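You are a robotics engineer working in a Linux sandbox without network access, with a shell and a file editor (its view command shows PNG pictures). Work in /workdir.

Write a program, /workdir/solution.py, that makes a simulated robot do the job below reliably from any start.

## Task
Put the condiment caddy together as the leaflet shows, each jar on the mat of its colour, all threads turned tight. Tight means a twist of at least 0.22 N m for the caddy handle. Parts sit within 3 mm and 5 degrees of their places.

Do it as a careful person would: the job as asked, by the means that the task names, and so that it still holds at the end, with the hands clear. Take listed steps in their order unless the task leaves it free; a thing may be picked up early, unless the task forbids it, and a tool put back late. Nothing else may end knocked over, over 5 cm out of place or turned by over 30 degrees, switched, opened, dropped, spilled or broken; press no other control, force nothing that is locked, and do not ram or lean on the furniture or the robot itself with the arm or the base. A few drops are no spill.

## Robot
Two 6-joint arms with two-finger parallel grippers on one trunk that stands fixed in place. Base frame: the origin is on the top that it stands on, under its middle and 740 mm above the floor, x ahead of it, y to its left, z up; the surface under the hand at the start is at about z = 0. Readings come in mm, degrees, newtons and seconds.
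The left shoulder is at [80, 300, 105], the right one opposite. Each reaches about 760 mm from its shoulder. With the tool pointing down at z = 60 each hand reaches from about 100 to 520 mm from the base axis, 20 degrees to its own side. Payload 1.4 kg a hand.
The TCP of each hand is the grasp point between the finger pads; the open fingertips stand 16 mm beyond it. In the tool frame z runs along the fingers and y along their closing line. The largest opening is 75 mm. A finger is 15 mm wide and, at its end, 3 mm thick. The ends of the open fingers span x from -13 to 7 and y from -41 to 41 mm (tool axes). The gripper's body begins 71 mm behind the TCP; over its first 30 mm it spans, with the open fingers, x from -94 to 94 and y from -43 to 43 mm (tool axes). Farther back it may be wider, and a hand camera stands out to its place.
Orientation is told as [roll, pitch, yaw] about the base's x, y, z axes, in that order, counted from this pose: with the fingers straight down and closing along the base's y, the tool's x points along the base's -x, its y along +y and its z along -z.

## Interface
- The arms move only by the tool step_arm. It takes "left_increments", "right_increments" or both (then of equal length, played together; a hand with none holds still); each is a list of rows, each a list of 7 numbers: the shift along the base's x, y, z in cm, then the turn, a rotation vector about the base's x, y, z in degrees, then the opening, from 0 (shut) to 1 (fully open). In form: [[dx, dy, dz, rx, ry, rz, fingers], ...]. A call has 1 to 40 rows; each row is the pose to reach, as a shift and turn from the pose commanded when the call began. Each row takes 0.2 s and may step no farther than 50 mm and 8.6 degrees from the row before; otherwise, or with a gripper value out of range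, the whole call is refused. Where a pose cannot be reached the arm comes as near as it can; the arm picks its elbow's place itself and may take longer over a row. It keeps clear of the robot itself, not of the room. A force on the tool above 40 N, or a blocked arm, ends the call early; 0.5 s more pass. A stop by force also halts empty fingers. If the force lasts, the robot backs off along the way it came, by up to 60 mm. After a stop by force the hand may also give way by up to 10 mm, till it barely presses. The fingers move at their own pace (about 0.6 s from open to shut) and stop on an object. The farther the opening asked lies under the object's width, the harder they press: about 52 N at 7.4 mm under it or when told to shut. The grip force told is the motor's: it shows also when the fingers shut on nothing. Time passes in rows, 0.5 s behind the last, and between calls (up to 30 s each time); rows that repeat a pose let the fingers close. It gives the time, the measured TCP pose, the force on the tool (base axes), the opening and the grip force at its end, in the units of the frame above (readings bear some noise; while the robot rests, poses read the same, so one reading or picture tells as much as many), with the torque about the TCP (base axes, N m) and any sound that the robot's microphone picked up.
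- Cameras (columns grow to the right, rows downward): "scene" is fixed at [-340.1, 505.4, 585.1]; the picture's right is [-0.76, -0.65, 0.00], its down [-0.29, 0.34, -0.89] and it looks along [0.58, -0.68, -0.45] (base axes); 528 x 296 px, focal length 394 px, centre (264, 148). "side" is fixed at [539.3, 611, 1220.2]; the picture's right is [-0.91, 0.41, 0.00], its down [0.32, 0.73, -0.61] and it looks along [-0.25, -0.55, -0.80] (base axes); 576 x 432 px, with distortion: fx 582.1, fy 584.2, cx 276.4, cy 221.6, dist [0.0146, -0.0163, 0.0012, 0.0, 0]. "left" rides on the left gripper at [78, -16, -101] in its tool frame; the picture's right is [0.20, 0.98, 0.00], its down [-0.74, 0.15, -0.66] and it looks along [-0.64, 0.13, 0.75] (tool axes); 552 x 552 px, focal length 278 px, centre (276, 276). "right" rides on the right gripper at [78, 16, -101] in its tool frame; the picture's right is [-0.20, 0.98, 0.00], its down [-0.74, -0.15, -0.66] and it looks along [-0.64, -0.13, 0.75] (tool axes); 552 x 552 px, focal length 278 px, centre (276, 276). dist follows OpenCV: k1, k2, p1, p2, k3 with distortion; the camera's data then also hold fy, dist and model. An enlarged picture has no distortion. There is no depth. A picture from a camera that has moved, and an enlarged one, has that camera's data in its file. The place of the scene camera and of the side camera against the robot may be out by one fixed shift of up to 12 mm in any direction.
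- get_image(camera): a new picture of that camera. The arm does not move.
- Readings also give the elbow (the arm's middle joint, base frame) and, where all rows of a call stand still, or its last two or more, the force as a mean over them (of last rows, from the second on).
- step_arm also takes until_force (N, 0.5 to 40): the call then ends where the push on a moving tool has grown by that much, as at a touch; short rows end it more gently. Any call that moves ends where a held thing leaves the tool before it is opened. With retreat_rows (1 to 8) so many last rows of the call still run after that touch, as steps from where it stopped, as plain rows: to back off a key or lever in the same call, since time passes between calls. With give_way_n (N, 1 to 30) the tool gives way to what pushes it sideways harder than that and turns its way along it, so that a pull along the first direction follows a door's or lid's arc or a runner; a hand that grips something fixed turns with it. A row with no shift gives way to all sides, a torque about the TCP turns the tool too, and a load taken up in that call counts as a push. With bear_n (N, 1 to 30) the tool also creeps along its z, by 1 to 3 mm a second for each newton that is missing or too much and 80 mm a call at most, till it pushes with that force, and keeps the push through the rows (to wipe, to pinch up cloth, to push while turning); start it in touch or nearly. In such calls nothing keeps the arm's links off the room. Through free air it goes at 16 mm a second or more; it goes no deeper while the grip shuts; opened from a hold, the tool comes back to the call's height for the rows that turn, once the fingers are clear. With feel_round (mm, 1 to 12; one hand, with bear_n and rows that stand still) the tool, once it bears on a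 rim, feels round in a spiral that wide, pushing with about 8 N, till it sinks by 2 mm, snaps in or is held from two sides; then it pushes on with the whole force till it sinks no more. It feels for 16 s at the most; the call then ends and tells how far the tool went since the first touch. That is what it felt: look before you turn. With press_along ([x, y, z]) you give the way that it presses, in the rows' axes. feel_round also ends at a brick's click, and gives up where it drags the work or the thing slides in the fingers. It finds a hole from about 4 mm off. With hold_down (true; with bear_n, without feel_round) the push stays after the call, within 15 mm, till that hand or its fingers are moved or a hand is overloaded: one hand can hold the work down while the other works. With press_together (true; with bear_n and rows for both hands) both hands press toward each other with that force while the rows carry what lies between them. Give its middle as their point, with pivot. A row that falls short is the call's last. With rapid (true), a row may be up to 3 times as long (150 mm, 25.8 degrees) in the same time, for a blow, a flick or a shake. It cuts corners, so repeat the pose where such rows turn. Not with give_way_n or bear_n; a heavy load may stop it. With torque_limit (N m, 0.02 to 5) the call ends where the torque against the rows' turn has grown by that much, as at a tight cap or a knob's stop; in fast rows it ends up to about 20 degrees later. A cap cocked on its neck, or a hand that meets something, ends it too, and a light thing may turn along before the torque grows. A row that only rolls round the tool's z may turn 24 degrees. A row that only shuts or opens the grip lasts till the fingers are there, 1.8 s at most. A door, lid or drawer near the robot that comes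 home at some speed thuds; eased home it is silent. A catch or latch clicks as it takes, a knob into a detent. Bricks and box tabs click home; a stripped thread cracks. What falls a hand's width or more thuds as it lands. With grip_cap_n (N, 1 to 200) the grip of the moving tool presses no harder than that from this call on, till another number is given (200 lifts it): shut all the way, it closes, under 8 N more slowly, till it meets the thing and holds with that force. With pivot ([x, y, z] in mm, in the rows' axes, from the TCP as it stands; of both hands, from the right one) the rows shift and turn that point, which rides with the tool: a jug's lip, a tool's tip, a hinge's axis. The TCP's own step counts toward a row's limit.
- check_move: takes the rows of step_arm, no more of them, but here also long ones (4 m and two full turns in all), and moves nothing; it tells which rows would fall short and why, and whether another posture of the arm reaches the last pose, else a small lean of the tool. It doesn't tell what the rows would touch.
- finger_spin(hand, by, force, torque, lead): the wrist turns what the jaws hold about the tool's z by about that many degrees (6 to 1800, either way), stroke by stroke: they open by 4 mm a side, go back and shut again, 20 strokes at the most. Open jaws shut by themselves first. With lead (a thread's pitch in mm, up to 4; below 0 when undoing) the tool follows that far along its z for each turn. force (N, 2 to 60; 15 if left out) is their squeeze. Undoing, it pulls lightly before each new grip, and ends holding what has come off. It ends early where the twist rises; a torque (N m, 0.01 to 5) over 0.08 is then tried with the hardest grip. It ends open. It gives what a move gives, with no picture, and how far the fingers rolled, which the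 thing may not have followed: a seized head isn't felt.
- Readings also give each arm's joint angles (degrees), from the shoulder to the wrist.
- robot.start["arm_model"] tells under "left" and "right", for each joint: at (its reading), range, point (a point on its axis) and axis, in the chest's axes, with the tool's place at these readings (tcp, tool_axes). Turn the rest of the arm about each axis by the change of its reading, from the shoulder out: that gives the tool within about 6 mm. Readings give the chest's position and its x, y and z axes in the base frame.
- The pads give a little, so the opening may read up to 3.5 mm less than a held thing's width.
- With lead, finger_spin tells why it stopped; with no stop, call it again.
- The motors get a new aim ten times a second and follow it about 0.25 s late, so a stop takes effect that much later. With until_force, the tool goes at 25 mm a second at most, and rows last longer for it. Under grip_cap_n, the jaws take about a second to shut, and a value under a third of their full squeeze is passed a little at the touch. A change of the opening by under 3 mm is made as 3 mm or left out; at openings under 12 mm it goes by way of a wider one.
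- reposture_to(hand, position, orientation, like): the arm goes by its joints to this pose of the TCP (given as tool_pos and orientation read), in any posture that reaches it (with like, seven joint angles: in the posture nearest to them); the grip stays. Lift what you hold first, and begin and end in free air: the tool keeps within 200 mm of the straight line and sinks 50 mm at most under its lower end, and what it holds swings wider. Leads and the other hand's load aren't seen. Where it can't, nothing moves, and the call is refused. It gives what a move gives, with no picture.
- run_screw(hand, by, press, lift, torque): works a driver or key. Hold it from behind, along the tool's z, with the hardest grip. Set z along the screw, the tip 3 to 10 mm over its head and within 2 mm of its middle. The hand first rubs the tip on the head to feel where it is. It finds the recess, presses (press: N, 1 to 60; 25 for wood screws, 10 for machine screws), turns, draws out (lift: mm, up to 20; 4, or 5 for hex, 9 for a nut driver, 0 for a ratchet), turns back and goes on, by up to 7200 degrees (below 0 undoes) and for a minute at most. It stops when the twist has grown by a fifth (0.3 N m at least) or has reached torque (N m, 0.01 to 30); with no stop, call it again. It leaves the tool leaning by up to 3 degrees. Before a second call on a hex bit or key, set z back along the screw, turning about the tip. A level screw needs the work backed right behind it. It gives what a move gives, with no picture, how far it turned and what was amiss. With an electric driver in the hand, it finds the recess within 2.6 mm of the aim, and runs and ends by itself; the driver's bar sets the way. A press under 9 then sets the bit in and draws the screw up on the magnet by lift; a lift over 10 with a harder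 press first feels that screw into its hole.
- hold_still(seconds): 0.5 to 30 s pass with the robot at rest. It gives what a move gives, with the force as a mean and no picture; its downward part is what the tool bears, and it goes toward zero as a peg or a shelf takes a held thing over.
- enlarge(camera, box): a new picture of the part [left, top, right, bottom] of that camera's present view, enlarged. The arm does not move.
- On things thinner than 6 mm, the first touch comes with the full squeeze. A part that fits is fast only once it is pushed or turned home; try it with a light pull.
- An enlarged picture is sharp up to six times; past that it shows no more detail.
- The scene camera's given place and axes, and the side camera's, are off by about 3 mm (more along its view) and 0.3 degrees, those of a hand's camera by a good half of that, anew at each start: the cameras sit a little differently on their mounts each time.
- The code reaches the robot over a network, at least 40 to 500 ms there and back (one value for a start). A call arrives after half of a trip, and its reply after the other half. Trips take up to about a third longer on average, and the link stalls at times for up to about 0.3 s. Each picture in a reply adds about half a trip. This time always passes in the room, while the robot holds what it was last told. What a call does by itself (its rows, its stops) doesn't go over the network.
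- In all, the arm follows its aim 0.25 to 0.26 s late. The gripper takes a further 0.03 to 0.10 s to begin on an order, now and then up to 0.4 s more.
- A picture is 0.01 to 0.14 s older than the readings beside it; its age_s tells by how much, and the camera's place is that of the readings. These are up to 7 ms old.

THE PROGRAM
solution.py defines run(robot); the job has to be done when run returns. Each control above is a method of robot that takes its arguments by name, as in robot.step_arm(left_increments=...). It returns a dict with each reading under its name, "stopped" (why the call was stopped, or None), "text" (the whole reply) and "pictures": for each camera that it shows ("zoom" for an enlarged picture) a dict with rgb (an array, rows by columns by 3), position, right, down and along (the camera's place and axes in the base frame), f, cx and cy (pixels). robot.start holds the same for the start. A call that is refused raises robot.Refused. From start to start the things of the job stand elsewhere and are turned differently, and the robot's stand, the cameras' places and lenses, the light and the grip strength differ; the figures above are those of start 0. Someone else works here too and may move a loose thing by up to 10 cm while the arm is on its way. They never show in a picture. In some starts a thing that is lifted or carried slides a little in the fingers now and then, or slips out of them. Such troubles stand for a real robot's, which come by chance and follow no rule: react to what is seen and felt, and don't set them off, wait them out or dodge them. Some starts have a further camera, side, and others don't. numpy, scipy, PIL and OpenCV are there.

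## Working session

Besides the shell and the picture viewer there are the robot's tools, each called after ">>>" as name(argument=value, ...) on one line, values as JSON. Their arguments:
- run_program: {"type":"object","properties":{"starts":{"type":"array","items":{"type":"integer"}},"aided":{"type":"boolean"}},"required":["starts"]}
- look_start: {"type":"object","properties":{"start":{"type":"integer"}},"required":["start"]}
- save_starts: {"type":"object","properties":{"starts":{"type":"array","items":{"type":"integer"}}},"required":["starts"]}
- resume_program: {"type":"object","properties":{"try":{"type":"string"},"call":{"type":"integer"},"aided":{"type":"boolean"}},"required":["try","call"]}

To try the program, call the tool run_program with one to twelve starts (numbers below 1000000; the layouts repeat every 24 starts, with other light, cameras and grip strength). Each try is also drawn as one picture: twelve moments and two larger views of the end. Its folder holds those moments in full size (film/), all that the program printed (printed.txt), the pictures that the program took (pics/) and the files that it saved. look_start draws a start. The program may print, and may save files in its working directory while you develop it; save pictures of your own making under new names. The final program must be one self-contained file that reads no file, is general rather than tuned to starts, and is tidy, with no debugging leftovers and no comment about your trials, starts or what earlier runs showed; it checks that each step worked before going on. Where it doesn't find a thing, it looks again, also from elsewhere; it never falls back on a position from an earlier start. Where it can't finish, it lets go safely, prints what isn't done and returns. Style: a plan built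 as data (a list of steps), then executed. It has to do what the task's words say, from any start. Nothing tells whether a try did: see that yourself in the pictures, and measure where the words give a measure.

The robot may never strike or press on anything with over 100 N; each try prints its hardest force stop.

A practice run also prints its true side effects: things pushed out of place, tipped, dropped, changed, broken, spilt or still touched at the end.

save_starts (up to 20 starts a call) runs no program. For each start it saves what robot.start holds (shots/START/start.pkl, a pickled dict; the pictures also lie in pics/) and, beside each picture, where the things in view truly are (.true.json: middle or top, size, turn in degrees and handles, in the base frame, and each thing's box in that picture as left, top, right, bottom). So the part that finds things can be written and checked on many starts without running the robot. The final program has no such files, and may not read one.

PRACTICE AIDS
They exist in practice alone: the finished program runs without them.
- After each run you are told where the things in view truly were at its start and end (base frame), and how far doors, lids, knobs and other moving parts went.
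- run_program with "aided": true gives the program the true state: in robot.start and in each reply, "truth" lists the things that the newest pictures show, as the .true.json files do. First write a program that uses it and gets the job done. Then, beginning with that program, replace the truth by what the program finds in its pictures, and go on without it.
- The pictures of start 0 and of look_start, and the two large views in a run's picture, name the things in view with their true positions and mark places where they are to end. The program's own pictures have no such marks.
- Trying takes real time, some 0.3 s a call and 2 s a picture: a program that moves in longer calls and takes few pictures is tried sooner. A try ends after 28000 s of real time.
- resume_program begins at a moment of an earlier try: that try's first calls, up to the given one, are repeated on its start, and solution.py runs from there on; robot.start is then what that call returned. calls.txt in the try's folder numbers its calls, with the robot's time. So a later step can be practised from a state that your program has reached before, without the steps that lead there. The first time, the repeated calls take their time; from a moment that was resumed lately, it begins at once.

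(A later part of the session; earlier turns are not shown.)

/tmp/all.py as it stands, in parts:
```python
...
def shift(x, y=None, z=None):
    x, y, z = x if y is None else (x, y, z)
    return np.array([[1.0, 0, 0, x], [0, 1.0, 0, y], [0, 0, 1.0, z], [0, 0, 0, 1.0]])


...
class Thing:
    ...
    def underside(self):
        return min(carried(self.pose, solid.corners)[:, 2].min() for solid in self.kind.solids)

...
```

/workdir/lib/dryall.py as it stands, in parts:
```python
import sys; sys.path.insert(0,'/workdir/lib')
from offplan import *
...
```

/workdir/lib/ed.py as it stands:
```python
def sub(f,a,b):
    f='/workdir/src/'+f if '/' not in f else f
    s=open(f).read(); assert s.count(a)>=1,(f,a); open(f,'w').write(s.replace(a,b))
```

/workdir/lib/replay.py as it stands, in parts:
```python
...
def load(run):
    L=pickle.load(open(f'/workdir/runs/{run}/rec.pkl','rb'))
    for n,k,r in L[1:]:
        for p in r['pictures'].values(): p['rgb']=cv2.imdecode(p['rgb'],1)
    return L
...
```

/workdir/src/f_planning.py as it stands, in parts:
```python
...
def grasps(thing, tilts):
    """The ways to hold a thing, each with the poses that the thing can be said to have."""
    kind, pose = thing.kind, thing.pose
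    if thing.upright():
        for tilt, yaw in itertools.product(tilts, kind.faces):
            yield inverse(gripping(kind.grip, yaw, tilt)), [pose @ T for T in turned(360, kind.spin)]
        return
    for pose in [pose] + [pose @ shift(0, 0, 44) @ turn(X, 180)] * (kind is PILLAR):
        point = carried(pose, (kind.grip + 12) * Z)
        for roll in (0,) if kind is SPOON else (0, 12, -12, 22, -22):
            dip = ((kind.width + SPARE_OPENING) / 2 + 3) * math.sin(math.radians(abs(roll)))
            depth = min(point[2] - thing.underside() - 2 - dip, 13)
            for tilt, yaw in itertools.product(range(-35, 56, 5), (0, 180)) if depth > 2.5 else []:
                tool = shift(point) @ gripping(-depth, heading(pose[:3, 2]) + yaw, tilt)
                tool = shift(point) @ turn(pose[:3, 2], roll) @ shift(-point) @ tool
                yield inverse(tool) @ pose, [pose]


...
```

```bash
cd /workdir && python3 -c "
import json
d=json.load(open('shots/0/pics/000_side.true.json')); print([k for k in d]); 
for k in d:
    if k!='things': print(k,str(d[k])[:900])
for t in d['things'][:4]: print(t)
"; ls runs/022_start0 runs/022_start0/film; python3 - <<'E'
import sys; sys.path.insert(0,'/workdir/lib')
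from ed import sub
sub('f_planning.py','''    for pose in [pose] + [pose @ shift(0, 0, 44)''','''    floor = thing.underside() + 1.5 if thing.underside() > 10 else 0.0
    for pose in [pose] + [pose @ shift(0, 0, 44)''')
sub('f_planning.py','point[2] - thing.underside() - 2 - dip','point[2] - floor - 2 - dip')
E
```

```text
['time_s', 'things']
time_s 0.0
{'name': 'caddy base', 'centre': [318.0, -266.0, 42.0], 'size': [200.0, 200.0, 83.0], 'yaw': 1.0, 'tilt': 0, 'foot_top_z': [0.0, 83.0], 'box': [168, 191, 269, 279]}
{'name': 'ring plate', 'centre': [491.0, 63.0, 12.0], 'size': [188.0, 188.0, 23.0], 'yaw': -71.0, 'tilt': 0, 'foot_top_z': [0.0, 23.0], 'box': [136, 317, 253, 433]}
{'name': 'brass pillar', 'centre': [187.0, -257.0, 22.0], 'size': [18.0, 18.0, 44.0], 'yaw': -134.0, 'tilt': 0, 'foot_top_z': [0.0, 44.0], 'box': [262, 210, 269, 222]}
{'name': 'condiment spoon', 'centre': [404.0, -420.0, 69.0], 'size': [22.0, 10.0, 121.0], 'yaw': -90.0, 'tilt': 0, 'foot_top_z': [8.0, 129.0], 'box': [159, 171, 169, 199]}
runs/022_start0:
calls.txt
film
film.png
fits.pkl
log.txt
pics
printed.txt
rec.pkl
snaps.pkl
solution.py

runs/022_start0/film:
00_0s.png
01_39s.png
02_71s.png
03_129s.png
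04_184s.png
05_264s.png
06_330s.png
07_468s.png
08_582s.png
09_808s.png
10_948s.png
11_1087s.png
```

View /workdir/runs/022_start0/film.png

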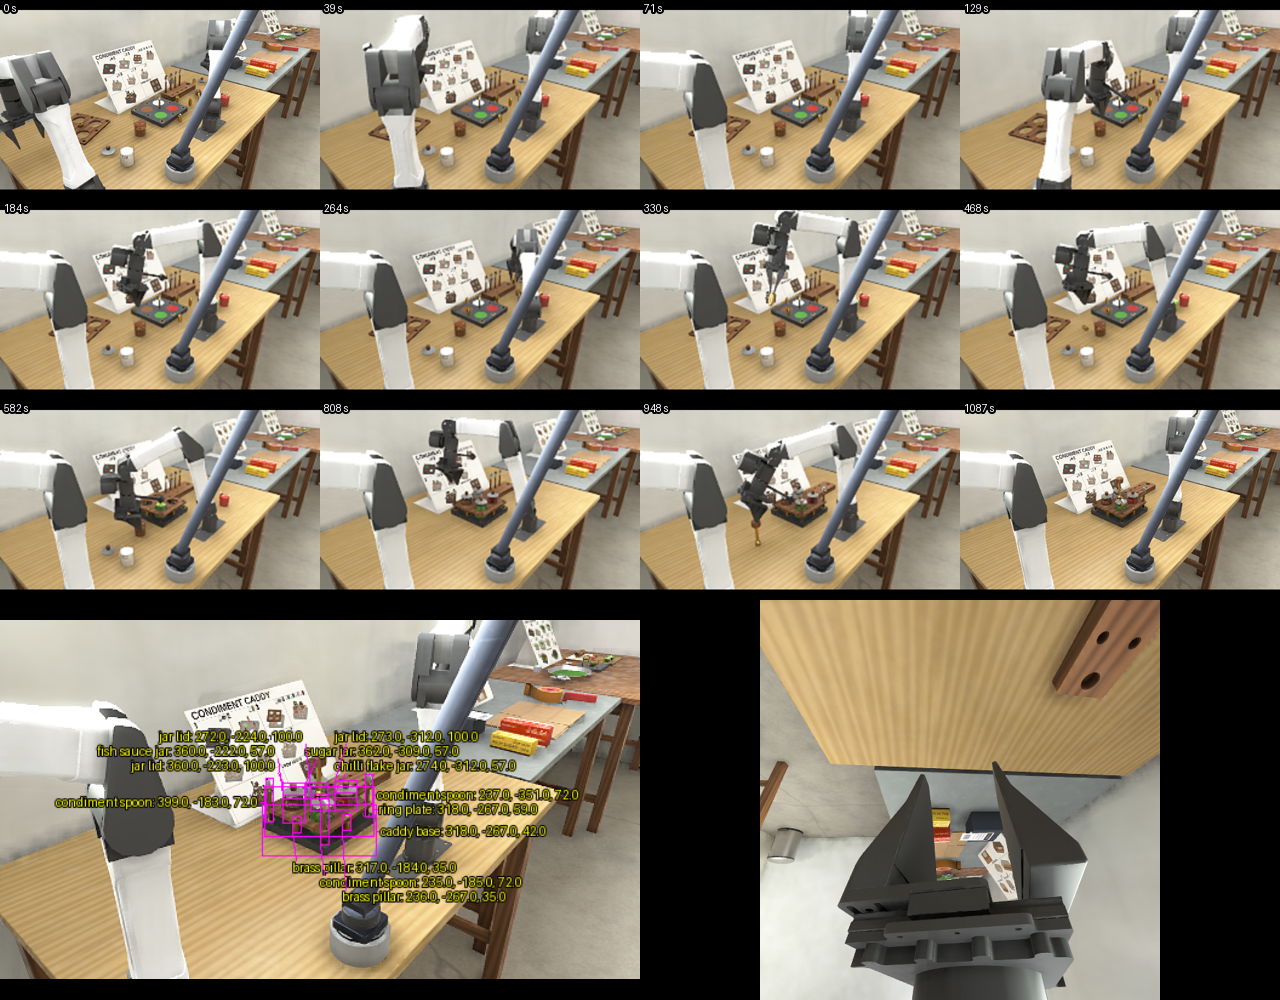

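```bash
cd /workdir && ls && cat build.sh && wc -l src/*
```

```text
__pycache__
bak
build.sh
cal1.py
cal2.py
cal3.py
dev
exp.py
lib
pics
runs
shots
solution.py
src
start0
tr.py
#!/bin/bash
cd /workdir; cat src/*.py > solution.py; if [ -n "$1" ]; then cat dev/rec.py "$@" >> solution.py; fi; python3 -m py_compile solution.py
  191 src/a_geometry.py
  158 src/b_things.py
  281 src/c_vision.py
  139 src/d_arm.py
   98 src/e_survey.py
  284 src/f_planning.py
  233 src/g_bench.py
  347 src/h_job.py
 1731 total
```

```bash
cd /workdir && cat src/a_geometry.py src/b_things.py
```

```text
"""Assemble the condiment caddy as its leaflet shows.

The hand cameras survey the table, both arms are calibrated on the caddy's base, and then PLAN is
carried out step by step.  Every part is located by fitting its edges in a picture: before it is
taken, while it is held and after it has been put down.  Units are mm, degrees and newtons.
"""
import contextlib
import functools
import itertools
import math
from dataclasses import dataclass, replace

import cv2
import numpy as np
from scipy import fft
from scipy.optimize import least_squares
from scipy.spatial import ConvexHull

# ---------------------------------------------------------------- poses (4 x 4 matrices)

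X, Y, Z = np.eye(3)
FINGERS_DOWN = np.diag([-1.0, 1.0, -1.0, 1.0])


class Trouble(Exception):
    """An action did not work out."""


def shift(x, y=None, z=None):
    x, y, z = x if y is None else (x, y, z)
    return np.array([[1.0, 0, 0, x], [0, 1.0, 0, y], [0, 0, 1.0, z], [0, 0, 0, 1.0]])


def turn(axis, degrees=1.0):
    """A turn about an axis, by so many degrees times the axis' length."""
    x, y, z = axis.tolist()
    length = math.hypot(x, y, z) or 1e-12
    x, y, z, angle = x / length, y / length, z / length, math.radians(degrees * length)
    c, s, v = math.cos(angle), math.sin(angle), 1 - math.cos(angle)
    return np.array([[c + x * x * v, x * y * v - z * s, x * z * v + y * s, 0.0],
                     [x * y * v + z * s, c + y * y * v, y * z * v - x * s, 0.0],
                     [x * z * v - y * s, y * z * v + x * s, c + z * z * v, 0.0], [0.0, 0.0, 0.0, 1.0]])


def nudge(six):
    """The pose that a shift and a rotation vector describe."""
    T = turn(six[3:])
    T[:3, 3] = six[:3]
    return T


def rotation_vector(R):
    axis = np.array([R[2, 1] - R[1, 2], R[0, 2] - R[2, 0], R[1, 0] - R[0, 1]]) / 2
    sine = np.linalg.norm(axis)
    return axis * math.degrees(math.atan2(sine, (R.trace() - 1) / 2)) / max(sine, 1e-12)


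def as_six(T):
    return np.concatenate([T[:3, 3], rotation_vector(T[:3, :3])])


def inverse(T):
    return np.linalg.inv(T)


def carried(T, points):
    return np.asarray(points, float) @ T[:3, :3].T + T[:3, 3]


def step_between(A, B):
    """Shift and rotation vector, in the base's axes, that lead from pose A to pose B."""
    return np.concatenate([B[:3, 3] - A[:3, 3], rotation_vector(B[:3, :3] @ A[:3, :3].T)])


def stepped(T, six):
    """The pose that a shift and a turn about its own origin, both in the base's axes, make of T."""
    result = turn(six[3:]) @ T
    result[:3, 3] = T[:3, 3] + six[:3]
    return result


def line(A, B, count):
    """Poses on the straight way from A (left out) to B."""
    six = step_between(A, B)
    return [stepped(A, six * k / count) for k in range(1, count + 1)]


def raised(T, height):
    return shift(0, 0, height) @ T


def swung(T, centre, degrees):
    """A pose turned about the upright axis through a point."""
    return shift(centre) @ turn(Z, degrees) @ shift(-centre) @ T


def standing(x, y, z=0.0, yaw=0.0):
    return shift(x, y, z) @ turn(Z, yaw)


def tool_pose(point, yaw, tilt):
    """Tool at a point, its camera looking toward yaw, its fingers tilted forward from straight down."""
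    return shift(point) @ turn(Z, yaw) @ turn(Y, -tilt) @ FINGERS_DOWN


def heading(vector):
    return math.degrees(math.atan2(vector[1], vector[0]))


def lean(T):
    return math.degrees(math.acos(np.clip(T[2, 2], -1, 1)))


def wrapped(angle, period=360):
    return (angle + period / 2) % period - period / 2


def apart(A, B):
    """Level distance between two poses."""
    return math.hypot(*(A[:2, 3] - B[:2, 3]))


def unit(vectors):
    return vectors / np.maximum(np.linalg.norm(vectors, axis=-1, keepdims=True), 1e-9)


# ---------------------------------------------------------------- the arms' build

SIDES = {"left": 1, "right": -1}
SHOULDER_OUT, UPPER_ARM, FOREARM, ELBOW_ZERO, WRIST = 20.0, 264.0, 252.2, 13.76, 73.94
WRIST_TO_TCP = np.array([44.0, 0.0, 166.4])
JOINT_LOW = np.array([-140.0, -70.0, 25.0, -88.0, -88.0, -118.0])
JOINT_HIGH = np.array([140.0, 110.0, 170.0, 88.0, 88.0, 118.0])
FULL_OPENING = 75.0
HOME = np.array([0.0, 25.0, 76.0, 80.0, 0.0, 0.0])


def arm_root(side):
    return np.array([60.0, 300.0 * side, 105.2])


def slack(q):
    """How far the joints are from the ends of their ranges."""
    return np.minimum(q - JOINT_LOW, JOINT_HIGH - q).min()


def forward(side, q):
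    """Tool pose for the joints: swing, shoulder, elbow, wrist pitch, wrist yaw, roll."""
    upper, fore, wrist = np.radians([q[1], q[1] + q[2] - ELBOW_ZERO, q[1] + q[2] + q[3]])
    out = SHOULDER_OUT + UPPER_ARM * math.sin(upper) + FOREARM * math.sin(fore) + WRIST * math.sin(wrist)
    up = UPPER_ARM * math.cos(upper) + FOREARM * math.cos(fore) + WRIST * math.cos(wrist)
    return (shift(arm_root(side)) @ turn(Z, q[0]) @ shift(out, 0, up) @ turn(Y, math.degrees(wrist))
            @ turn(X, q[4]) @ turn(Z, q[5]) @ shift(WRIST_TO_TCP))


def backward(side, T):
    """Joints for a tool pose, or None where the arm is too short."""
    centre = T[:3, 3] - T[:3, :3] @ WRIST_TO_TCP - arm_root(side)
    swing = heading(centre)
    R = turn(Z, -swing)[:3, :3] @ T[:3, :3]
    pitch = math.atan2(R[0, 2], R[2, 2])
    out = math.hypot(centre[0], centre[1]) - SHOULDER_OUT - WRIST * math.sin(pitch)
    up = centre[2] - WRIST * math.cos(pitch)
    cosine = (out ** 2 + up ** 2 - UPPER_ARM ** 2 - FOREARM ** 2) / (2 * UPPER_ARM * FOREARM)
    if abs(cosine) > 1:
        return None
    bend = math.acos(cosine)
    shoulder = math.atan2(out, up) - math.atan2(FOREARM * math.sin(bend), UPPER_ARM + FOREARM * cosine)
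    q = np.degrees([0, shoulder, bend, pitch - shoulder - bend, -math.asin(R[1, 2]), math.atan2(R[1, 0], R[1, 1])])
    return wrapped(q + [swing, 0, ELBOW_ZERO, -ELBOW_ZERO, 0, 0])


# An arm's errors: joint zeros (6), sag per N m (3), shift (3) and tilt (2) of its foot, seat of its camera (6).
ERROR_MEAN = np.r_[0, 0.2, -0.15, 0, 0, 0, 0.04, 0.04, 0.2, 0, 0, -4, 0, -0.6, np.zeros(6)]
ERROR_SPREAD = np.r_[0.5, 0.35, 0.3, 3, 2.5, 3, 0.01, 0.04, 0.07, 15, 10, 5, 0.2, 0.35, 1.2, 1.2, 1.2, 0.15, 0.15, 0.15]


def joint_errors(errors, q):
    """How far the joints truly are from their readings: by their zeros, and by the torque of the arm's weight."""
    wrist = 1.3 * math.sin(math.radians(q[1] + q[2] + q[3]))
    elbow = wrist + 4.8 * math.sin(math.radians(q[1] + q[2] - ELBOW_ZERO))
    shoulder = elbow + 8.1 * math.sin(math.radians(q[1]))
    return errors[:6] + [0, errors[6] * shoulder, errors[7] * elbow, errors[8] * wrist, 0, 0]


def foot_error(side, errors):
    return shift(arm_root(side)) @ nudge(np.r_[errors[9:14], 0]) @ shift(-arm_root(side))


def true_tool(side, errors, q):
    return foot_error(side, errors) @ forward(side, q + joint_errors(errors, q))


# ---------------------------------------------------------------- what the things look like

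TABLE, STONE, WOOD, BRASS = (152, 126, 82), (107, 109, 102), (138, 102, 72), (155, 122, 56)
GOLD, DARK, WHITE, STEEL, GLASS = (190, 166, 98), (42, 33, 24), (220, 218, 207), (130, 127, 120), (120, 112, 100)
WALNUT = (98, 64, 42)
MATS = {"green": ((-44, 44), (104, 174, 72)), "brown": ((44, 44), (155, 103, 62)),
        "red": ((-44, -44), (196, 68, 54)), "white": ((44, -44), WHITE)}
CONTENTS = {"green": (144, 164, 84), "brown": (128, 84, 58), "red": (165, 64, 51), "white": (220, 217, 200)}
SIDE_SOCKETS = [(82, 0), (0, 82), (0, -82), (-82, 0)]
CORNER_SOCKETS = [(82, 82), (82, -82), (-82, 82), (-82, -82)]
RACK_HOLES = [shift(-90 + 42 * k, y, 8) for y in (24, -24) for k in range(4)]
BASE_TOP, ROD_TOP, PLATE_SEAT, PLATE_TOP, RACK_TOP = 22.0, 83.0, 48.0, 7.0, 28.0


class Solid:
    """A convex piece of a thing.  Without a colour it is an obstacle that pictures do not show."""

    def __init__(self, corners, colour=None, bores=()):
        self.corners, self.colour, self.bores = np.array(corners, float), colour, bores
        self.planes = np.unique(ConvexHull(self.corners).equations.round(5), axis=0)
        self.middle = (self.corners.min(0) + self.corners.max(0)) / 2
        self.half = self.corners.max(0) - self.middle
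        self.flat = self.half[2] < 0.5
        self.radius = np.linalg.norm(self.corners - self.middle, axis=1).max()

    def distance(self, points):
        return (points @ self.planes[:, :3].T + self.planes[:, 3]).max(-1)

    def hit(self, eye, rays):
        """How far each ray from the eye goes before it meets the piece."""
        depth = np.full(len(rays), np.inf)
        offset = self.middle - eye
        near = np.flatnonzero(offset @ offset - (rays @ offset) ** 2 < self.radius ** 2)
        rays = rays[near]
        speed = rays @ self.planes[:, :3].T + 1e-12
        reach = -(self.planes[:, :3] @ eye + self.planes[:, 3]) / speed
        enter = np.where(speed < 0, reach, 0).max(1)
        leave = np.where(speed > 0, reach, 1e5).min(1)
        met = enter < leave
        for x, y, radius in self.bores:
            ends = eye[:2] + rays[:, :2] * np.array([enter, leave])[..., None]
            met &= np.linalg.norm(ends - (x, y), axis=-1).max(0) > radius
        depth[near[met]] = enter[met]
        return depth


def circle(radius, z, at=(0, 0), count=32):
    angles = np.arange(count) * 2 * math.pi / count
    return np.c_[at[0] + radius * np.cos(angles), at[1] + radius * np.sin(angles), np.full(count, z)]


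def lathe(colour, *profile, at=(0, 0)):
    """A round piece, given by (radius, height) pairs."""
    return Solid(np.concatenate([circle(radius, z, at) for radius, z in profile]), colour)


def spot(colour, radius, z, at):
    return lathe(colour, (radius, z - 0.1), (radius, z), at=at)


def block(colour, xs, ys, zs, bores=()):
    return Solid(list(itertools.product(xs, ys, zs)), colour, bores)


def capsule(start, end, radius):
    ball = radius * 1.1 * unit(np.array([p for p in itertools.product((-1, 0, 1), repeat=3) if any(p)]))
    return Solid(np.r_[ball + start, ball + end])


ROUND = 15


def turned(span, step, rest=np.eye(4)):
    return [turn(Z, yaw) @ rest for yaw in range(0, span, step)]


@dataclass(eq=False)
class Kind:
    """A sort of thing."""
    name: str
    solids: list
    rests: dict         # the poses in which it can rest on the table, by the height at which they show best
    grip: float = 0.0   # how far down on it the fingertips reach
    width: float = 0.0  # how wide it is there
    spin: int = ROUND   # a turn by this angle about its axis changes nothing
    faces: tuple = (0,)  # the yaws from which it sits well in the fingers
    faint: float = 0.3  # a close picture that fits no better than this does not show it


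UPRIGHT = [np.eye(4)]
BASE = Kind("base", [
    block(STONE, (-100, 100), (-100, 100), (0, BASE_TOP)),
    *[spot(colour, 29.1, BASE_TOP + 0.3, at) for at, colour in MATS.values()],
    *[spot(GOLD, 9.6, BASE_TOP + 0.2, at) for at in SIDE_SOCKETS + CORNER_SOCKETS],
    *[spot(DARK, 6.45, BASE_TOP + 0.3, at) for at in SIDE_SOCKETS + CORNER_SOCKETS],
    lathe(BRASS, (4, BASE_TOP), (4, ROD_TOP))], {BASE_TOP: turned(360, 10)}, spin=360, faint=0.5)
PLATE = Kind("ring plate", [
    block(WOOD, (-94.3, 94.3), (-94.3, 94.3), (0, PLATE_TOP),
          [(*at, 27.45) for at, _ in MATS.values()] + [(*at, 6.5) for at in SIDE_SOCKETS + CORNER_SOCKETS]),
    lathe(GOLD, (11.5, PLATE_TOP), (11.5, 23)), spot(DARK, 5, 23.1, (0, 0))],
    {PLATE_TOP: turned(90, 6)}, 9, 23, 90, (0, 22.5, 45, 67.5), 0.4)
RACK = Kind("rack", [
    block(WOOD, (-112, 112), (-42, 42), (0, RACK_TOP)), spot(DARK, 13, RACK_TOP + 0.1, (88, 0)),
    *[spot(DARK, 7, RACK_TOP + 0.1, hole[:2, 3]) for hole in RACK_HOLES]], {RACK_TOP: turned(360, 6)}, spin=360)
LEAFLET = Kind("leaflet", [Solid([(x, y, z) for y in (-210, 210) for x, z in ((-100, 0), (0, 280), (100, 0))], WHITE)],
               {0: turned(180, 6)}, spin=180)
PILLAR = Kind("pillar", [
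    lathe(BRASS, (3.5, 0), (5, 2.5), (5, 9)), lathe(BRASS, (9, 9), (9, 35)), lathe(BRASS, (5, 35), (5, 41.5), (3.5, 44))],
    {20: UPRIGHT, 10: turned(180, 15, shift(-22, 0, 9) @ turn(Y, 90))}, 15, 18, faint=0.58)
LID = Kind("lid", [
    lathe(WHITE, (18, 0), (21.5, 3), (21.5, 6.5)), lathe(WHITE, (26.5, 6.5), (26.5, 8.7), (8, 14)),
    lathe(WOOD, (6, 14), (8, 17), (8, 28), (6, 30))], {12: UPRIGHT}, 16, 16, faint=0.45)
JARS = {name: Kind(name + " jar", [lathe(GLASS, (26.2, 0.7), (26.2, 22)), lathe(colour, (23.3, 22), (23.3, 54)),
                                   lathe(None, (26, 0), (26, 70))], {50: UPRIGHT}, 43, 52)
        for name, colour in CONTENTS.items()}
HANDLE = Kind("handle", [
    lathe(BRASS, (11.5, 0), (11.5, 18), (6, 26)), lathe(BRASS, (6, 26), (6, 88)),
    lathe(WOOD, (14, 88), (17, 91), (17, 111), (14, 114))],
    {14: turned(360, 10, shift(-57, 0, 11.5) @ turn(Y, 86.6)), 110: UPRIGHT}, 88, 34)
SPOON = Kind("spoon", [
    lathe(WALNUT, (3.5, 0), (5, 2), (5, 83), (3.5, 85)),
    Solid([(10.8 * x, y, 105 + 15.5 * z) for size, y in ((1, -1), (0.85, 2), (0.5, 4.5)) for x, z, _ in circle(size, 0, count=20)],
          STEEL)], {5: turned(360, 10, shift(-60, 0, 5) @ turn(Y, 90))}, 88, 22, 360, (90, 270))
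TRUNK = Kind("trunk", [lathe(None, (52, 0), (50, 110)), capsule((0, 0, 100), (-100, 0, 700), 30),
                       *[block(None, (24, 100), (y - 102, y + 102), (0, 12)) for y in (-300, 300)]], {})
FOOT = Kind("arm's foot", [lathe(None, (48, -105), (48, 35))], {})


@dataclass(eq=False)
class Thing:
    kind: Kind
    pose: np.ndarray

    def pieces(self):
        return [(self.pose, solid) for solid in self.kind.solids]

    def underside(self):
        return min(carried(self.pose, solid.corners)[:, 2].min() for solid in self.kind.solids)

    def upright(self):
        return lean(self.pose) < 45


FEET = {side: Thing(FOOT, shift(arm_root(side))) for side in SIDES.values()}
BODY = [Thing(TRUNK, np.eye(4)), *FEET.values()]


@functools.lru_cache(None)
def hand_solids(width, side):
    """Fingers, palm, wrist and camera, in the tool's frame."""
    section = [(16, -5, 7, 3), (-9, -25, 7, 10), (-35, -45, 8, 17), (-54, -95, 7, 23)]
    fingers = [Solid([(x, sign * (width / 2 + y), z) for z, back, front, thick in pair
                      for x in (back, front) for y in (0, thick)])
               for sign in (-1, 1) for pair in zip(section, section[1:])]
    return (*fingers, block(None, (-92, 0), (-44, 44), (-86, -58)), lathe(None, (30, -170), (30, -86), at=(-44, 0)),
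            block(None, (64, 100), (-16 * side - 16, -16 * side + 16), (-130, -98)))
```

```bash
cd /workdir && cat src/c_vision.py src/d_arm.py
```

```text
# ---------------------------------------------------------------- pictures

def tone(rgb):
    """Brightness (played down) and two colour ratios, which shadows leave alone."""
    red, green, blue = np.moveaxis(np.log(np.asarray(rgb, np.float32) + 5), -1, 0)
    return np.stack([0.25 * green, 1.5 * (red - green), green - blue], -1)


def evened(tones):
    """Take the light's strength and cast out of a picture, going by the bare table in it."""
    small = cv2.resize(tones, None, fx=0.125, fy=0.125, interpolation=cv2.INTER_AREA) - tone(TABLE)
    weights = np.exp(-np.square(small[..., 1:] / 0.1).sum(-1, keepdims=True))
    sums = np.dstack([small * weights, weights])
    sums = cv2.GaussianBlur(sums, (0, 0), 3) + 0.03 * sums.mean((0, 1))
    return tones - cv2.resize(sums[..., :3] / (sums[..., 3:] + 1e-4), tones.shape[1::-1])


def sample(image, pixels):
    """An image's values at a table of (column, row) places."""
    return cv2.remap(image, (pixels - 0.5).astype(np.float32), None, cv2.INTER_LINEAR, borderMode=cv2.BORDER_REPLICATE)


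def trace(pieces, eye, rays):
    """For each ray the number of the first piece that it meets (-1: none), and how far off that is."""
    first, depth = np.full(len(rays), -1), np.full(len(rays), np.inf)
    for number, (pose, solid) in enumerate(pieces):
        met = solid.hit((eye - pose[:3, 3]) @ pose[:3, :3], rays @ pose[:3, :3])
        first[met < depth] = number
        depth = np.minimum(depth, met)
    return first, depth


@dataclass
class Outline:
    """Points on a thing's edges (in its frame), their outward directions in a picture and the change of tone there."""
    points: np.ndarray
    normals: np.ndarray
    contrast: np.ndarray
    share: float


class View:
    """A hand camera's picture, with the posture that it was taken in."""

    def __init__(self, arm, picture):
        self.arm, self.q = arm, arm.q
        axes, _, mirror = np.linalg.svd(np.array([picture["right"], picture["down"], picture["along"]], float).T)
        given = shift(picture["position"])
        given[:3, :3] = axes @ mirror
        self.mount = inverse(arm.reading) @ given
        self.focal, self.centre = picture["f"], np.array([picture["cx"], picture["cy"]])
        self.rgb = cv2.GaussianBlur(np.ascontiguousarray(picture["rgb"], np.uint8), (0, 0), 0.6)
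        self.tone = evened(tone(cv2.GaussianBlur(self.rgb.astype(np.float32), (0, 0), 0.7)))
        self.clear = np.zeros(self.rgb.shape[:2], np.uint8)
        self.clear[4:-4, 4:-4] = 1
        self.camera = self.mount
        for solid in hand_solids(round(arm.width), arm.side)[:-1]:
            hull = cv2.convexHull(self.pixels(solid.corners).astype(np.int32))
            cv2.fillConvexPoly(self.clear, hull, 0)
            cv2.polylines(self.clear, [hull], True, 0, 7)
        self.camera = self.camera_with(arm.errors)

    def camera_with(self, errors):
        return true_tool(self.arm.side, errors, self.q) @ self.mount @ nudge(errors[14:])

    def local(self, points):
        return (points - self.camera[:3, 3]) @ self.camera[:3, :3]

    def pixels(self, points):
        local = self.local(points)
        return self.centre + self.focal * local[..., :2] / np.maximum(local[..., 2:], 20)

    def rays(self, pixels):
        return unit(np.c_[(pixels - self.centre) / self.focal, np.ones(len(pixels))]) @ self.camera[:3, :3].T

    def shows(self, points):
        return (sample(self.clear, self.pixels(points)[None])[0] > 0) & (self.local(points)[:, 2] > 20)

    def outline(self, thing, others=(), spacing=3.0):
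        """The edges of a thing that this picture should show."""
        pieces = [piece for each in (thing, *others) for piece in each.pieces() if piece[1].colour]
        points, normals, owners = [], [], []
        for number, solid in enumerate(solid for solid in thing.kind.solids if solid.colour):
            flat = self.pixels(carried(thing.pose, solid.corners)).astype(np.float32)
            loops = [(solid.corners[cv2.convexHull(flat, returnPoints=False)[:, 0]], 1)]
            loops += [(circle(radius, z, at), -1) for *at, radius in solid.bores for z in solid.corners[[0, -1], 2]]
            for loop, outward in loops:
                loop = np.r_[loop, loop[:1]]
                flat = self.pixels(carried(thing.pose, loop))
                runs = np.diff(flat, axis=0)
                way = np.r_[0, np.cumsum(np.linalg.norm(runs, axis=1) + 1e-6)]
                count = int(np.clip(way[-1] / spacing, 8, 100))
                marks = (np.arange(count) + 0.5) * way[-1] / count
                outward *= np.sign(cv2.contourArea(flat.astype(np.float32), True))
                points.append(np.array([np.interp(marks, way, column) for column in loop.T]).T)
                normals.append(unit(runs[np.searchsorted(way, marks) - 1])[:, ::-1] * (outward, -outward))
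                owners += [number] * count
        points, normals = np.concatenate(points), np.concatenate(normals)
        places = carried(thing.pose, points)
        pixels, eye = self.pixels(places), self.camera[:3, 3]
        inner, _ = trace(pieces, eye, self.rays(pixels - 0.7 * normals))
        outer, depth = trace(pieces, eye, self.rays(pixels + 1.5 * normals))
        tones = tone([solid.colour for _, solid in pieces] + [TABLE])
        contrast = tones[inner] - tones[outer]
        kept = ((inner == owners) & (depth > np.linalg.norm(places - eye, axis=1) - 5)
                & (np.linalg.norm(contrast, axis=1) > 0.12))
        shown = kept & self.shows(places)
        return Outline(points[shown], normals[shown], contrast[shown], shown.sum() / max(kept.sum(), 1))

    def response(self, outline, pixels):
        """How well the change of tone at these places (..., point, 2) agrees with an outline's, from 0 to 1."""
        change = sample(self.tone, pixels - 1.5 * outline.normals) - sample(self.tone, pixels + 1.5 * outline.normals)
        along = (change * unit(outline.contrast)).sum(-1)
        return along / (np.abs(along) + 0.35 * np.linalg.norm(outline.contrast, axis=1))

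    def edges(self, outline, pose, reach):
        """The edge nearest each point of an outline: where it is, and how clearly it shows."""
        pixels = self.pixels(carried(pose, outline.points))
        offsets = np.arange(-reach, reach + 0.1, 0.5)
        response = self.response(outline, pixels + offsets[:, None, None] * outline.normals)
        best = np.argmax(response * (1 - 0.25 * (offsets[:, None] / reach) ** 2), axis=0)
        pixels = pixels + offsets[best, None] * outline.normals
        offsets = np.arange(-2, 2.1, 0.5)
        profile = sample(self.rgb, pixels + offsets[:, None, None] * outline.normals).astype(float)
        slope = np.maximum((np.diff(profile, axis=0) * unit(profile[-1] - profile[0])).sum(-1), 1e-3) ** 2
        pixels = pixels + ((offsets[1:] - 0.25) @ slope / slope.sum(0))[:, None] * outline.normals
        return pixels, np.clip((response.max(0) - 0.2) / 0.3, 0, 1)


# ---------------------------------------------------------------- fitting a thing to pictures

ON_TABLE = np.array([20, 20, 1.0, 0.3, 0.3, 10])
ASKEW = np.array([20, 20, 8, 12, 12, 10])
ANYHOW = np.array([40, 40, 40, 6, 6, 10])
EDGE_ERROR, SWELL = 1.5, 0.7
FREEDOMS = ("x", "y", "z", "roll", "pitch", "yaw")


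@dataclass
class Fit:
    pose: np.ndarray
    quality: float
    information: np.ndarray


def fit(views, thing, others=(), spread=ON_TABLE, reaches=(5, 3, 2), frame=None):
    """Move a thing's model onto its edges.  It may differ by about `spread` from its pose, in the axes of `frame`.

    All edges together may lie about SWELL pixels outside the outline without that moving the model.
    """
    frame = shift(thing.pose[:3, 3]) if frame is None else frame
    pose = thing.pose
    prior = np.diag(1.0 / np.square(spread))
    if thing.kind.spin == ROUND:
        axis = pose[:3, 2] @ frame[:3, :3]
        prior[3:, 3:] += 100 * np.outer(axis, axis)
    swell = 0.0
    for reach in reaches:
        found = []
        for view in views:
            outline = view.outline(Thing(thing.kind, pose), others)
            if len(outline.points) >= 8:
                found.append((view, outline, *view.edges(outline, pose, reach)))
        if not found:
            return Fit(thing.pose, 0.0, prior)
        clearness = np.concatenate([each[3] for each in found])
        for scale in np.array([1, 0.7, 0.5, 0.4]) * reach:
            misses, slopes = map(np.concatenate, zip(*(edge_misses(*each[:3], pose, frame) for each in found)))
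            weights = clearness / (1 + ((misses - swell) / scale) ** 2) ** 2 / EDGE_ERROR ** 2
            shares = weights / (weights.sum() + SWELL ** -2)
            weighted = (slopes - shares @ slopes) * weights[:, None]
            information = weighted.T @ slopes + prior
            moved = as_six(inverse(frame) @ pose @ inverse(thing.pose) @ frame)
            step = np.linalg.solve(information, misses @ weighted - prior @ moved)
            swell = np.clip(shares @ (misses - slopes @ step), -SWELL, SWELL)
            pose = frame @ nudge(moved + step) @ inverse(frame) @ thing.pose
    return Fit(pose, float(np.mean(clearness * (np.abs(misses - swell) < 1.3))), information)


def edge_misses(view, outline, edges, pose, frame):
    """How far (px) the edges lie outside the outline, and how the outline follows a shift and turn in a frame."""
    places = carried(pose, outline.points)
    local = view.local(places)
    outward = np.c_[outline.normals, -(outline.normals * local[:, :2]).sum(1) / local[:, 2]]
    outward = view.focal * outward / local[:, 2:] @ view.camera[:3, :3].T @ frame[:3, :3]
    levers = carried(inverse(frame), places)
    return (((edges - view.pixels(places)) * outline.normals).sum(1),
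            np.c_[outward, np.radians(np.cross(levers, outward))])


def scan(view, thing, others, frame, spans):
    """The pose at which a thing's outline agrees best with a picture, among shifts and turns in a frame's axes.

    `spans` gives the values to try for some of x, y, z, roll, pitch and yaw.
    """
    outline = view.outline(thing, others, 4.0)
    if len(outline.points) == 0:
        return thing.pose
    moves = np.array(list(itertools.product(*(spans.get(name, [0]) for name in FREEDOMS))), float)
    poses = frame @ np.array([nudge(move) for move in moves]) @ inverse(frame) @ thing.pose
    places = outline.points @ poses[:, :3, :3].transpose(0, 2, 1) + poses[:, None, :3, 3]
    return poses[np.argmax(view.response(outline, view.pixels(places)).mean(1) - 3e-3 * np.linalg.norm(moves, axis=1))]


def refit(view, thing, others, spread, frame, scans):
    """Fit a thing where it is thought to be, or farther off if one of some scans clearly shows it better there."""
    best = fit([view], thing, others, spread, (3, 2), frame)
    for spans in scans:
        if best.quality < 0.85:
            guess = scan(view, Thing(thing.kind, best.pose), others, frame, spans)
            far = fit([view], Thing(thing.kind, guess), others, spread, (3, 2), frame)
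            best = far if far.quality > best.quality + 0.12 else best
    return best


# ---------------------------------------------------------------- searching the table

TABLE_AREA = np.array([[-20.0, -860.0], [700.0, 860.0]])


def plan_view(views, level, cell, known):
    """The tones that the pictures show on a level plane over the table; NaN where none of them does."""
    xs, ys = (np.arange(low, high, cell) for low, high in TABLE_AREA.T)
    places = np.stack(np.meshgrid(xs, ys, [level], indexing="ij"), -1)[:, :, 0]
    layers = []
    for view in views:
        pixels = view.pixels(places)
        steep = unit(view.camera[:3, 3] - places)[..., 2] > 0.55
        shown = (sample(view.clear, pixels) > 0) & steep & (view.local(places)[..., 2] > 20)
        layers.append(np.where(shown[..., None], sample(view.tone, pixels), np.nan))
    layers = np.sort(layers, axis=0)
    count = np.isfinite(layers).sum(0, keepdims=True)
    plan = (np.take_along_axis(layers, (count - 1) // 2, 0) + np.take_along_axis(layers, count // 2, 0))[0] / 2
    for pose, solid in (piece for thing in known for piece in thing.pieces()):
        corners = (carried(pose, solid.corners)[:, :2] - TABLE_AREA[0]) / cell
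        cv2.fillConvexPoly(plan, cv2.convexHull(corners[:, ::-1].round().astype(np.int32)), tone(TABLE).tolist())
    return plan


@functools.lru_cache(None)
def stencils(kind, level, cell):
    """For each resting pose of a kind: where its colours, and the table around it, lie as seen from above."""
    size = max(np.linalg.norm(carried(kind.rests[level][0], solid.corners)[:, :2], axis=1).max() for solid in kind.solids)
    ticks = np.arange(-(size // cell) - 5, size // cell + 6) * cell
    rays = unit(np.array([(x, y, -2e4) for x in ticks for y in ticks]))
    result = []
    for rest in kind.rests[level]:
        pieces = [(rest, solid) for solid in kind.solids if solid.colour]
        first = trace(pieces, 2e4 * Z, rays)[0].reshape(len(ticks), -1)
        masks = {TABLE: cv2.dilate(np.float32(first >= 0), np.ones((9, 9))) * (first < 0)}
        for number, (_, solid) in enumerate(pieces):
            masks[solid.colour] = masks.get(solid.colour, 0) + np.float32(first == number)
        masks = {colour: mask / math.sqrt(mask.sum()) for colour, mask in masks.items() if mask.sum() >= 6}
        total = sum(mask.sum() for mask in masks.values())
        result.append({colour: mask / total for colour, mask in masks.items()})
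    return result


def sightings(views, kind, level, known, count, floor=0.0):
    """The likeliest poses of a kind of thing on a floor, as seen from above, each with its likeness."""
    cell = 6.0 if kind in (BASE, LEAFLET) else 3.0
    plan = plan_view(views, floor + level, cell, known)
    margin = len(stencils(kind, level, cell)[0][TABLE]) // 2
    size = [fft.next_fast_len(length + margin, True) for length in plan.shape[:2]]
    likeness = {}
    for colour in set().union(*stencils(kind, level, cell)) - {TABLE}:
        misfit = np.square(plan - tone(colour)).sum(-1) / max(np.square(tone(colour) - tone(TABLE)).sum(), 0.06)
        likeness[colour] = np.clip(1 - misfit, 0, 1)
    likeness[TABLE] = 0.6 * (1 - np.max(list(likeness.values()), axis=0))
    spectra = {colour: fft.rfft2(np.nan_to_num(each, nan=0.2), size) for colour, each in likeness.items()}
    scores = np.array([fft.irfft2(sum(spectra[colour] * fft.rfft2(mask[::-1, ::-1], size) for colour, mask in masks.items()),
                                  size)[margin:, margin:] for masks in stencils(kind, level, cell)])
    best, found = scores.max(0), []
    for _ in range(count):
        row, column = np.unravel_index(best.argmax(), best.shape)
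        x, y = TABLE_AREA[0] + cell * np.array([row, column])
        found.append((best[row, column], shift(x, y, floor) @ kind.rests[level][scores[:, row, column].argmax()]))
        cv2.circle(best, (int(column), int(row)), int(24 / cell), 0, -1)
    return found


# ---------------------------------------------------------------- one arm with its camera

FRICTION_LAG = np.array([0.2, 0.2, 0.26, 0.26, 0.14, 0.14])
GENTLE = 12.0
SHORT, STICKING = 3.5, 8.0
EMPTY = 2.5


class Arm:
    """Poses that go in and out are true ones; joints are as the motors read them."""

    def __init__(self, robot, name):
        self.robot, self.name, self.side = robot, name, SIDES[name]
        self.errors = ERROR_MEAN.copy()
        self.drag = np.zeros(6)
        self.load = None
        self.hold = np.eye(4)
        self.failures = []
        self.read(robot.start)
        self.opening = self.width

    def read(self, reply):
        roll, pitch, yaw = reply[self.name + "_orientation"]
        self.reading = (shift(reply[self.name + "_tool_pos"]) @ turn(Z, yaw) @ turn(Y, pitch) @ turn(X, roll)
                        @ FINGERS_DOWN)
        q = backward(self.side, self.reading)
        self.q = self.q if q is None else q
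        self.width = reply[self.name + "_grip_width"]
        self.force = np.array(reply[self.name + "_contact_force"])
        self.torque = np.array(reply[self.name + "_wrist_torque"])
        if self.load:
            self.load.pose = self.tool @ self.hold

    def tool_at(self, q):
        return true_tool(self.side, self.errors, q)

    @property
    def tool(self):
        return self.tool_at(self.q)

    def solve(self, T, margin=1.0):
        """Joints that bring the tool to a pose, or None if they are not within their ranges."""
        q = backward(self.side, inverse(foot_error(self.side, self.errors)) @ T)
        if q is None:
            return None
        q = q - joint_errors(self.errors, q)
        return q if slack(q) > margin else None

    def solve_leaning(self, T, most=30):
        """Like solve, but the fingers may lean away from the arm's foot, which lets the hand go higher."""
        away = heading(T[:3, 3] - T[:3, :3] @ WRIST_TO_TCP - arm_root(self.side))
        leaning = np.r_[0, 0, 0, -turn(Z, away)[:3, 1]]
        for extra in range(0, most + 1, 2):
            q = self.solve(stepped(T, extra * leaning), 2.0)
            if q is not None:
                return q
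        return None

    def play(self, joints, openings=None, **options):
        """Run through postures, one a row.  Returns whether a stop that was asked for has ended that early."""
        openings = [self.opening] * len(joints) if openings is None else openings
        origin, drag, aims = self.reading, self.drag, []
        for before, q in zip([self.q, *joints], joints):
            drag = np.clip(drag + 0.7 * (q - before), -FRICTION_LAG, FRICTION_LAG)
            aims.append(q + drag - self.drag)
        self.drag = drag
        for first in range(0, len(joints), 40):
            poses = [forward(self.side, q) for q in aims[first:first + 40]]
            rows = [[*(step_between(origin, T) * [0.1, 0.1, 0.1, 1, 1, 1]).tolist(), float(opening) / FULL_OPENING]
                    for T, opening in zip(poses, openings[first:])]
            try:
                reply = self.robot.step_arm(**{self.name + "_increments": rows}, **options)
            except self.robot.Refused as refusal:
                raise Trouble(f"the {self.name} arm refused a move: {refusal}")
            self.read(reply)
            self.opening = rows[-1][6] * FULL_OPENING
            if reply["stopped"] and options:
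                return True
            if reply["stopped"]:
                raise Trouble(f"the {self.name} arm was stopped: {reply['stopped']}")
            origin = poses[-1]
        return False

    def sweep(self, postures, pace=40.0, **options):
        """Go through postures, easing in and out, at up to pace mm a row."""
        way = np.array([self.q, *postures])
        fine = np.concatenate([way[:1]] + [np.linspace(a, b, 9)[1:] for a, b in zip(way, way[1:])])
        poses = [forward(self.side, q) for q in fine]
        steps = np.array([step_between(A, B) for A, B in zip(poses, poses[1:])])
        rows = np.maximum(np.linalg.norm(steps[:, :3], axis=1) / pace, np.linalg.norm(steps[:, 3:], axis=1) / 7.5)
        rows = np.r_[0, np.cumsum(rows + 1e-6)]
        k = np.arange(1, math.ceil(rows[-1]) + 3)
        marks = np.cumsum(np.minimum(np.minimum(k, k[::-1]), 3))
        marks = marks * rows[-1] / marks[-1]
        return self.play(np.array([np.interp(marks, rows, joint) for joint in fine.T]).T, **options)

    def straight(self, goal):
        """Postures on the straight way of the tool to a pose."""
        postures = [self.solve(T, 0.3) for T in line(self.tool, goal, 4)]
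        if any(q is None for q in postures):
            raise Trouble(f"the {self.name} arm cannot reach a pose on its way")
        return postures

    def slide(self, goal, pace=12.0, **options):
        return self.sweep(self.straight(goal), pace, **options)

    def glide(self, poses):
        """Go through those of some poses that can be reached, leaning where need be."""
        postures = [q for q in map(self.solve_leaning, poses) if q is not None]
        if postures:
            self.sweep(postures, 15)

    def rise(self, height):
        self.glide([raised(self.tool, part) for part in np.linspace(0, height, 5)[1:]])

    def lower(self, goal, press=0.0):
        """Go down to a pose, and aim `press` below it.  Returns how far short of the pose the tool stays."""
        for _ in range(2):
            touched = self.slide(raised(goal, -press), 5, until_force=GENTLE)
            short = self.tool[2, 3] - goal[2, 3]
            if touched or not SHORT < short < STICKING:
                break
        return short

    def settle(self, goal, within=0.7):
        """Correct what the joints' friction leaves over."""
        for _ in range(4):
            if np.linalg.norm(step_between(self.tool, goal)[:3] * [1, 1, 0.4]) < within:
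                return
            self.play(self.straight(goal)[-1:] * 2)

    def grip(self, opening, **options):
        self.play([self.q] * 2, [opening] * 2, **options)
        self.drag = self.drag / 2

    def look(self):
        return View(self, self.robot.get_image(camera=self.name)["pictures"][self.name])
```

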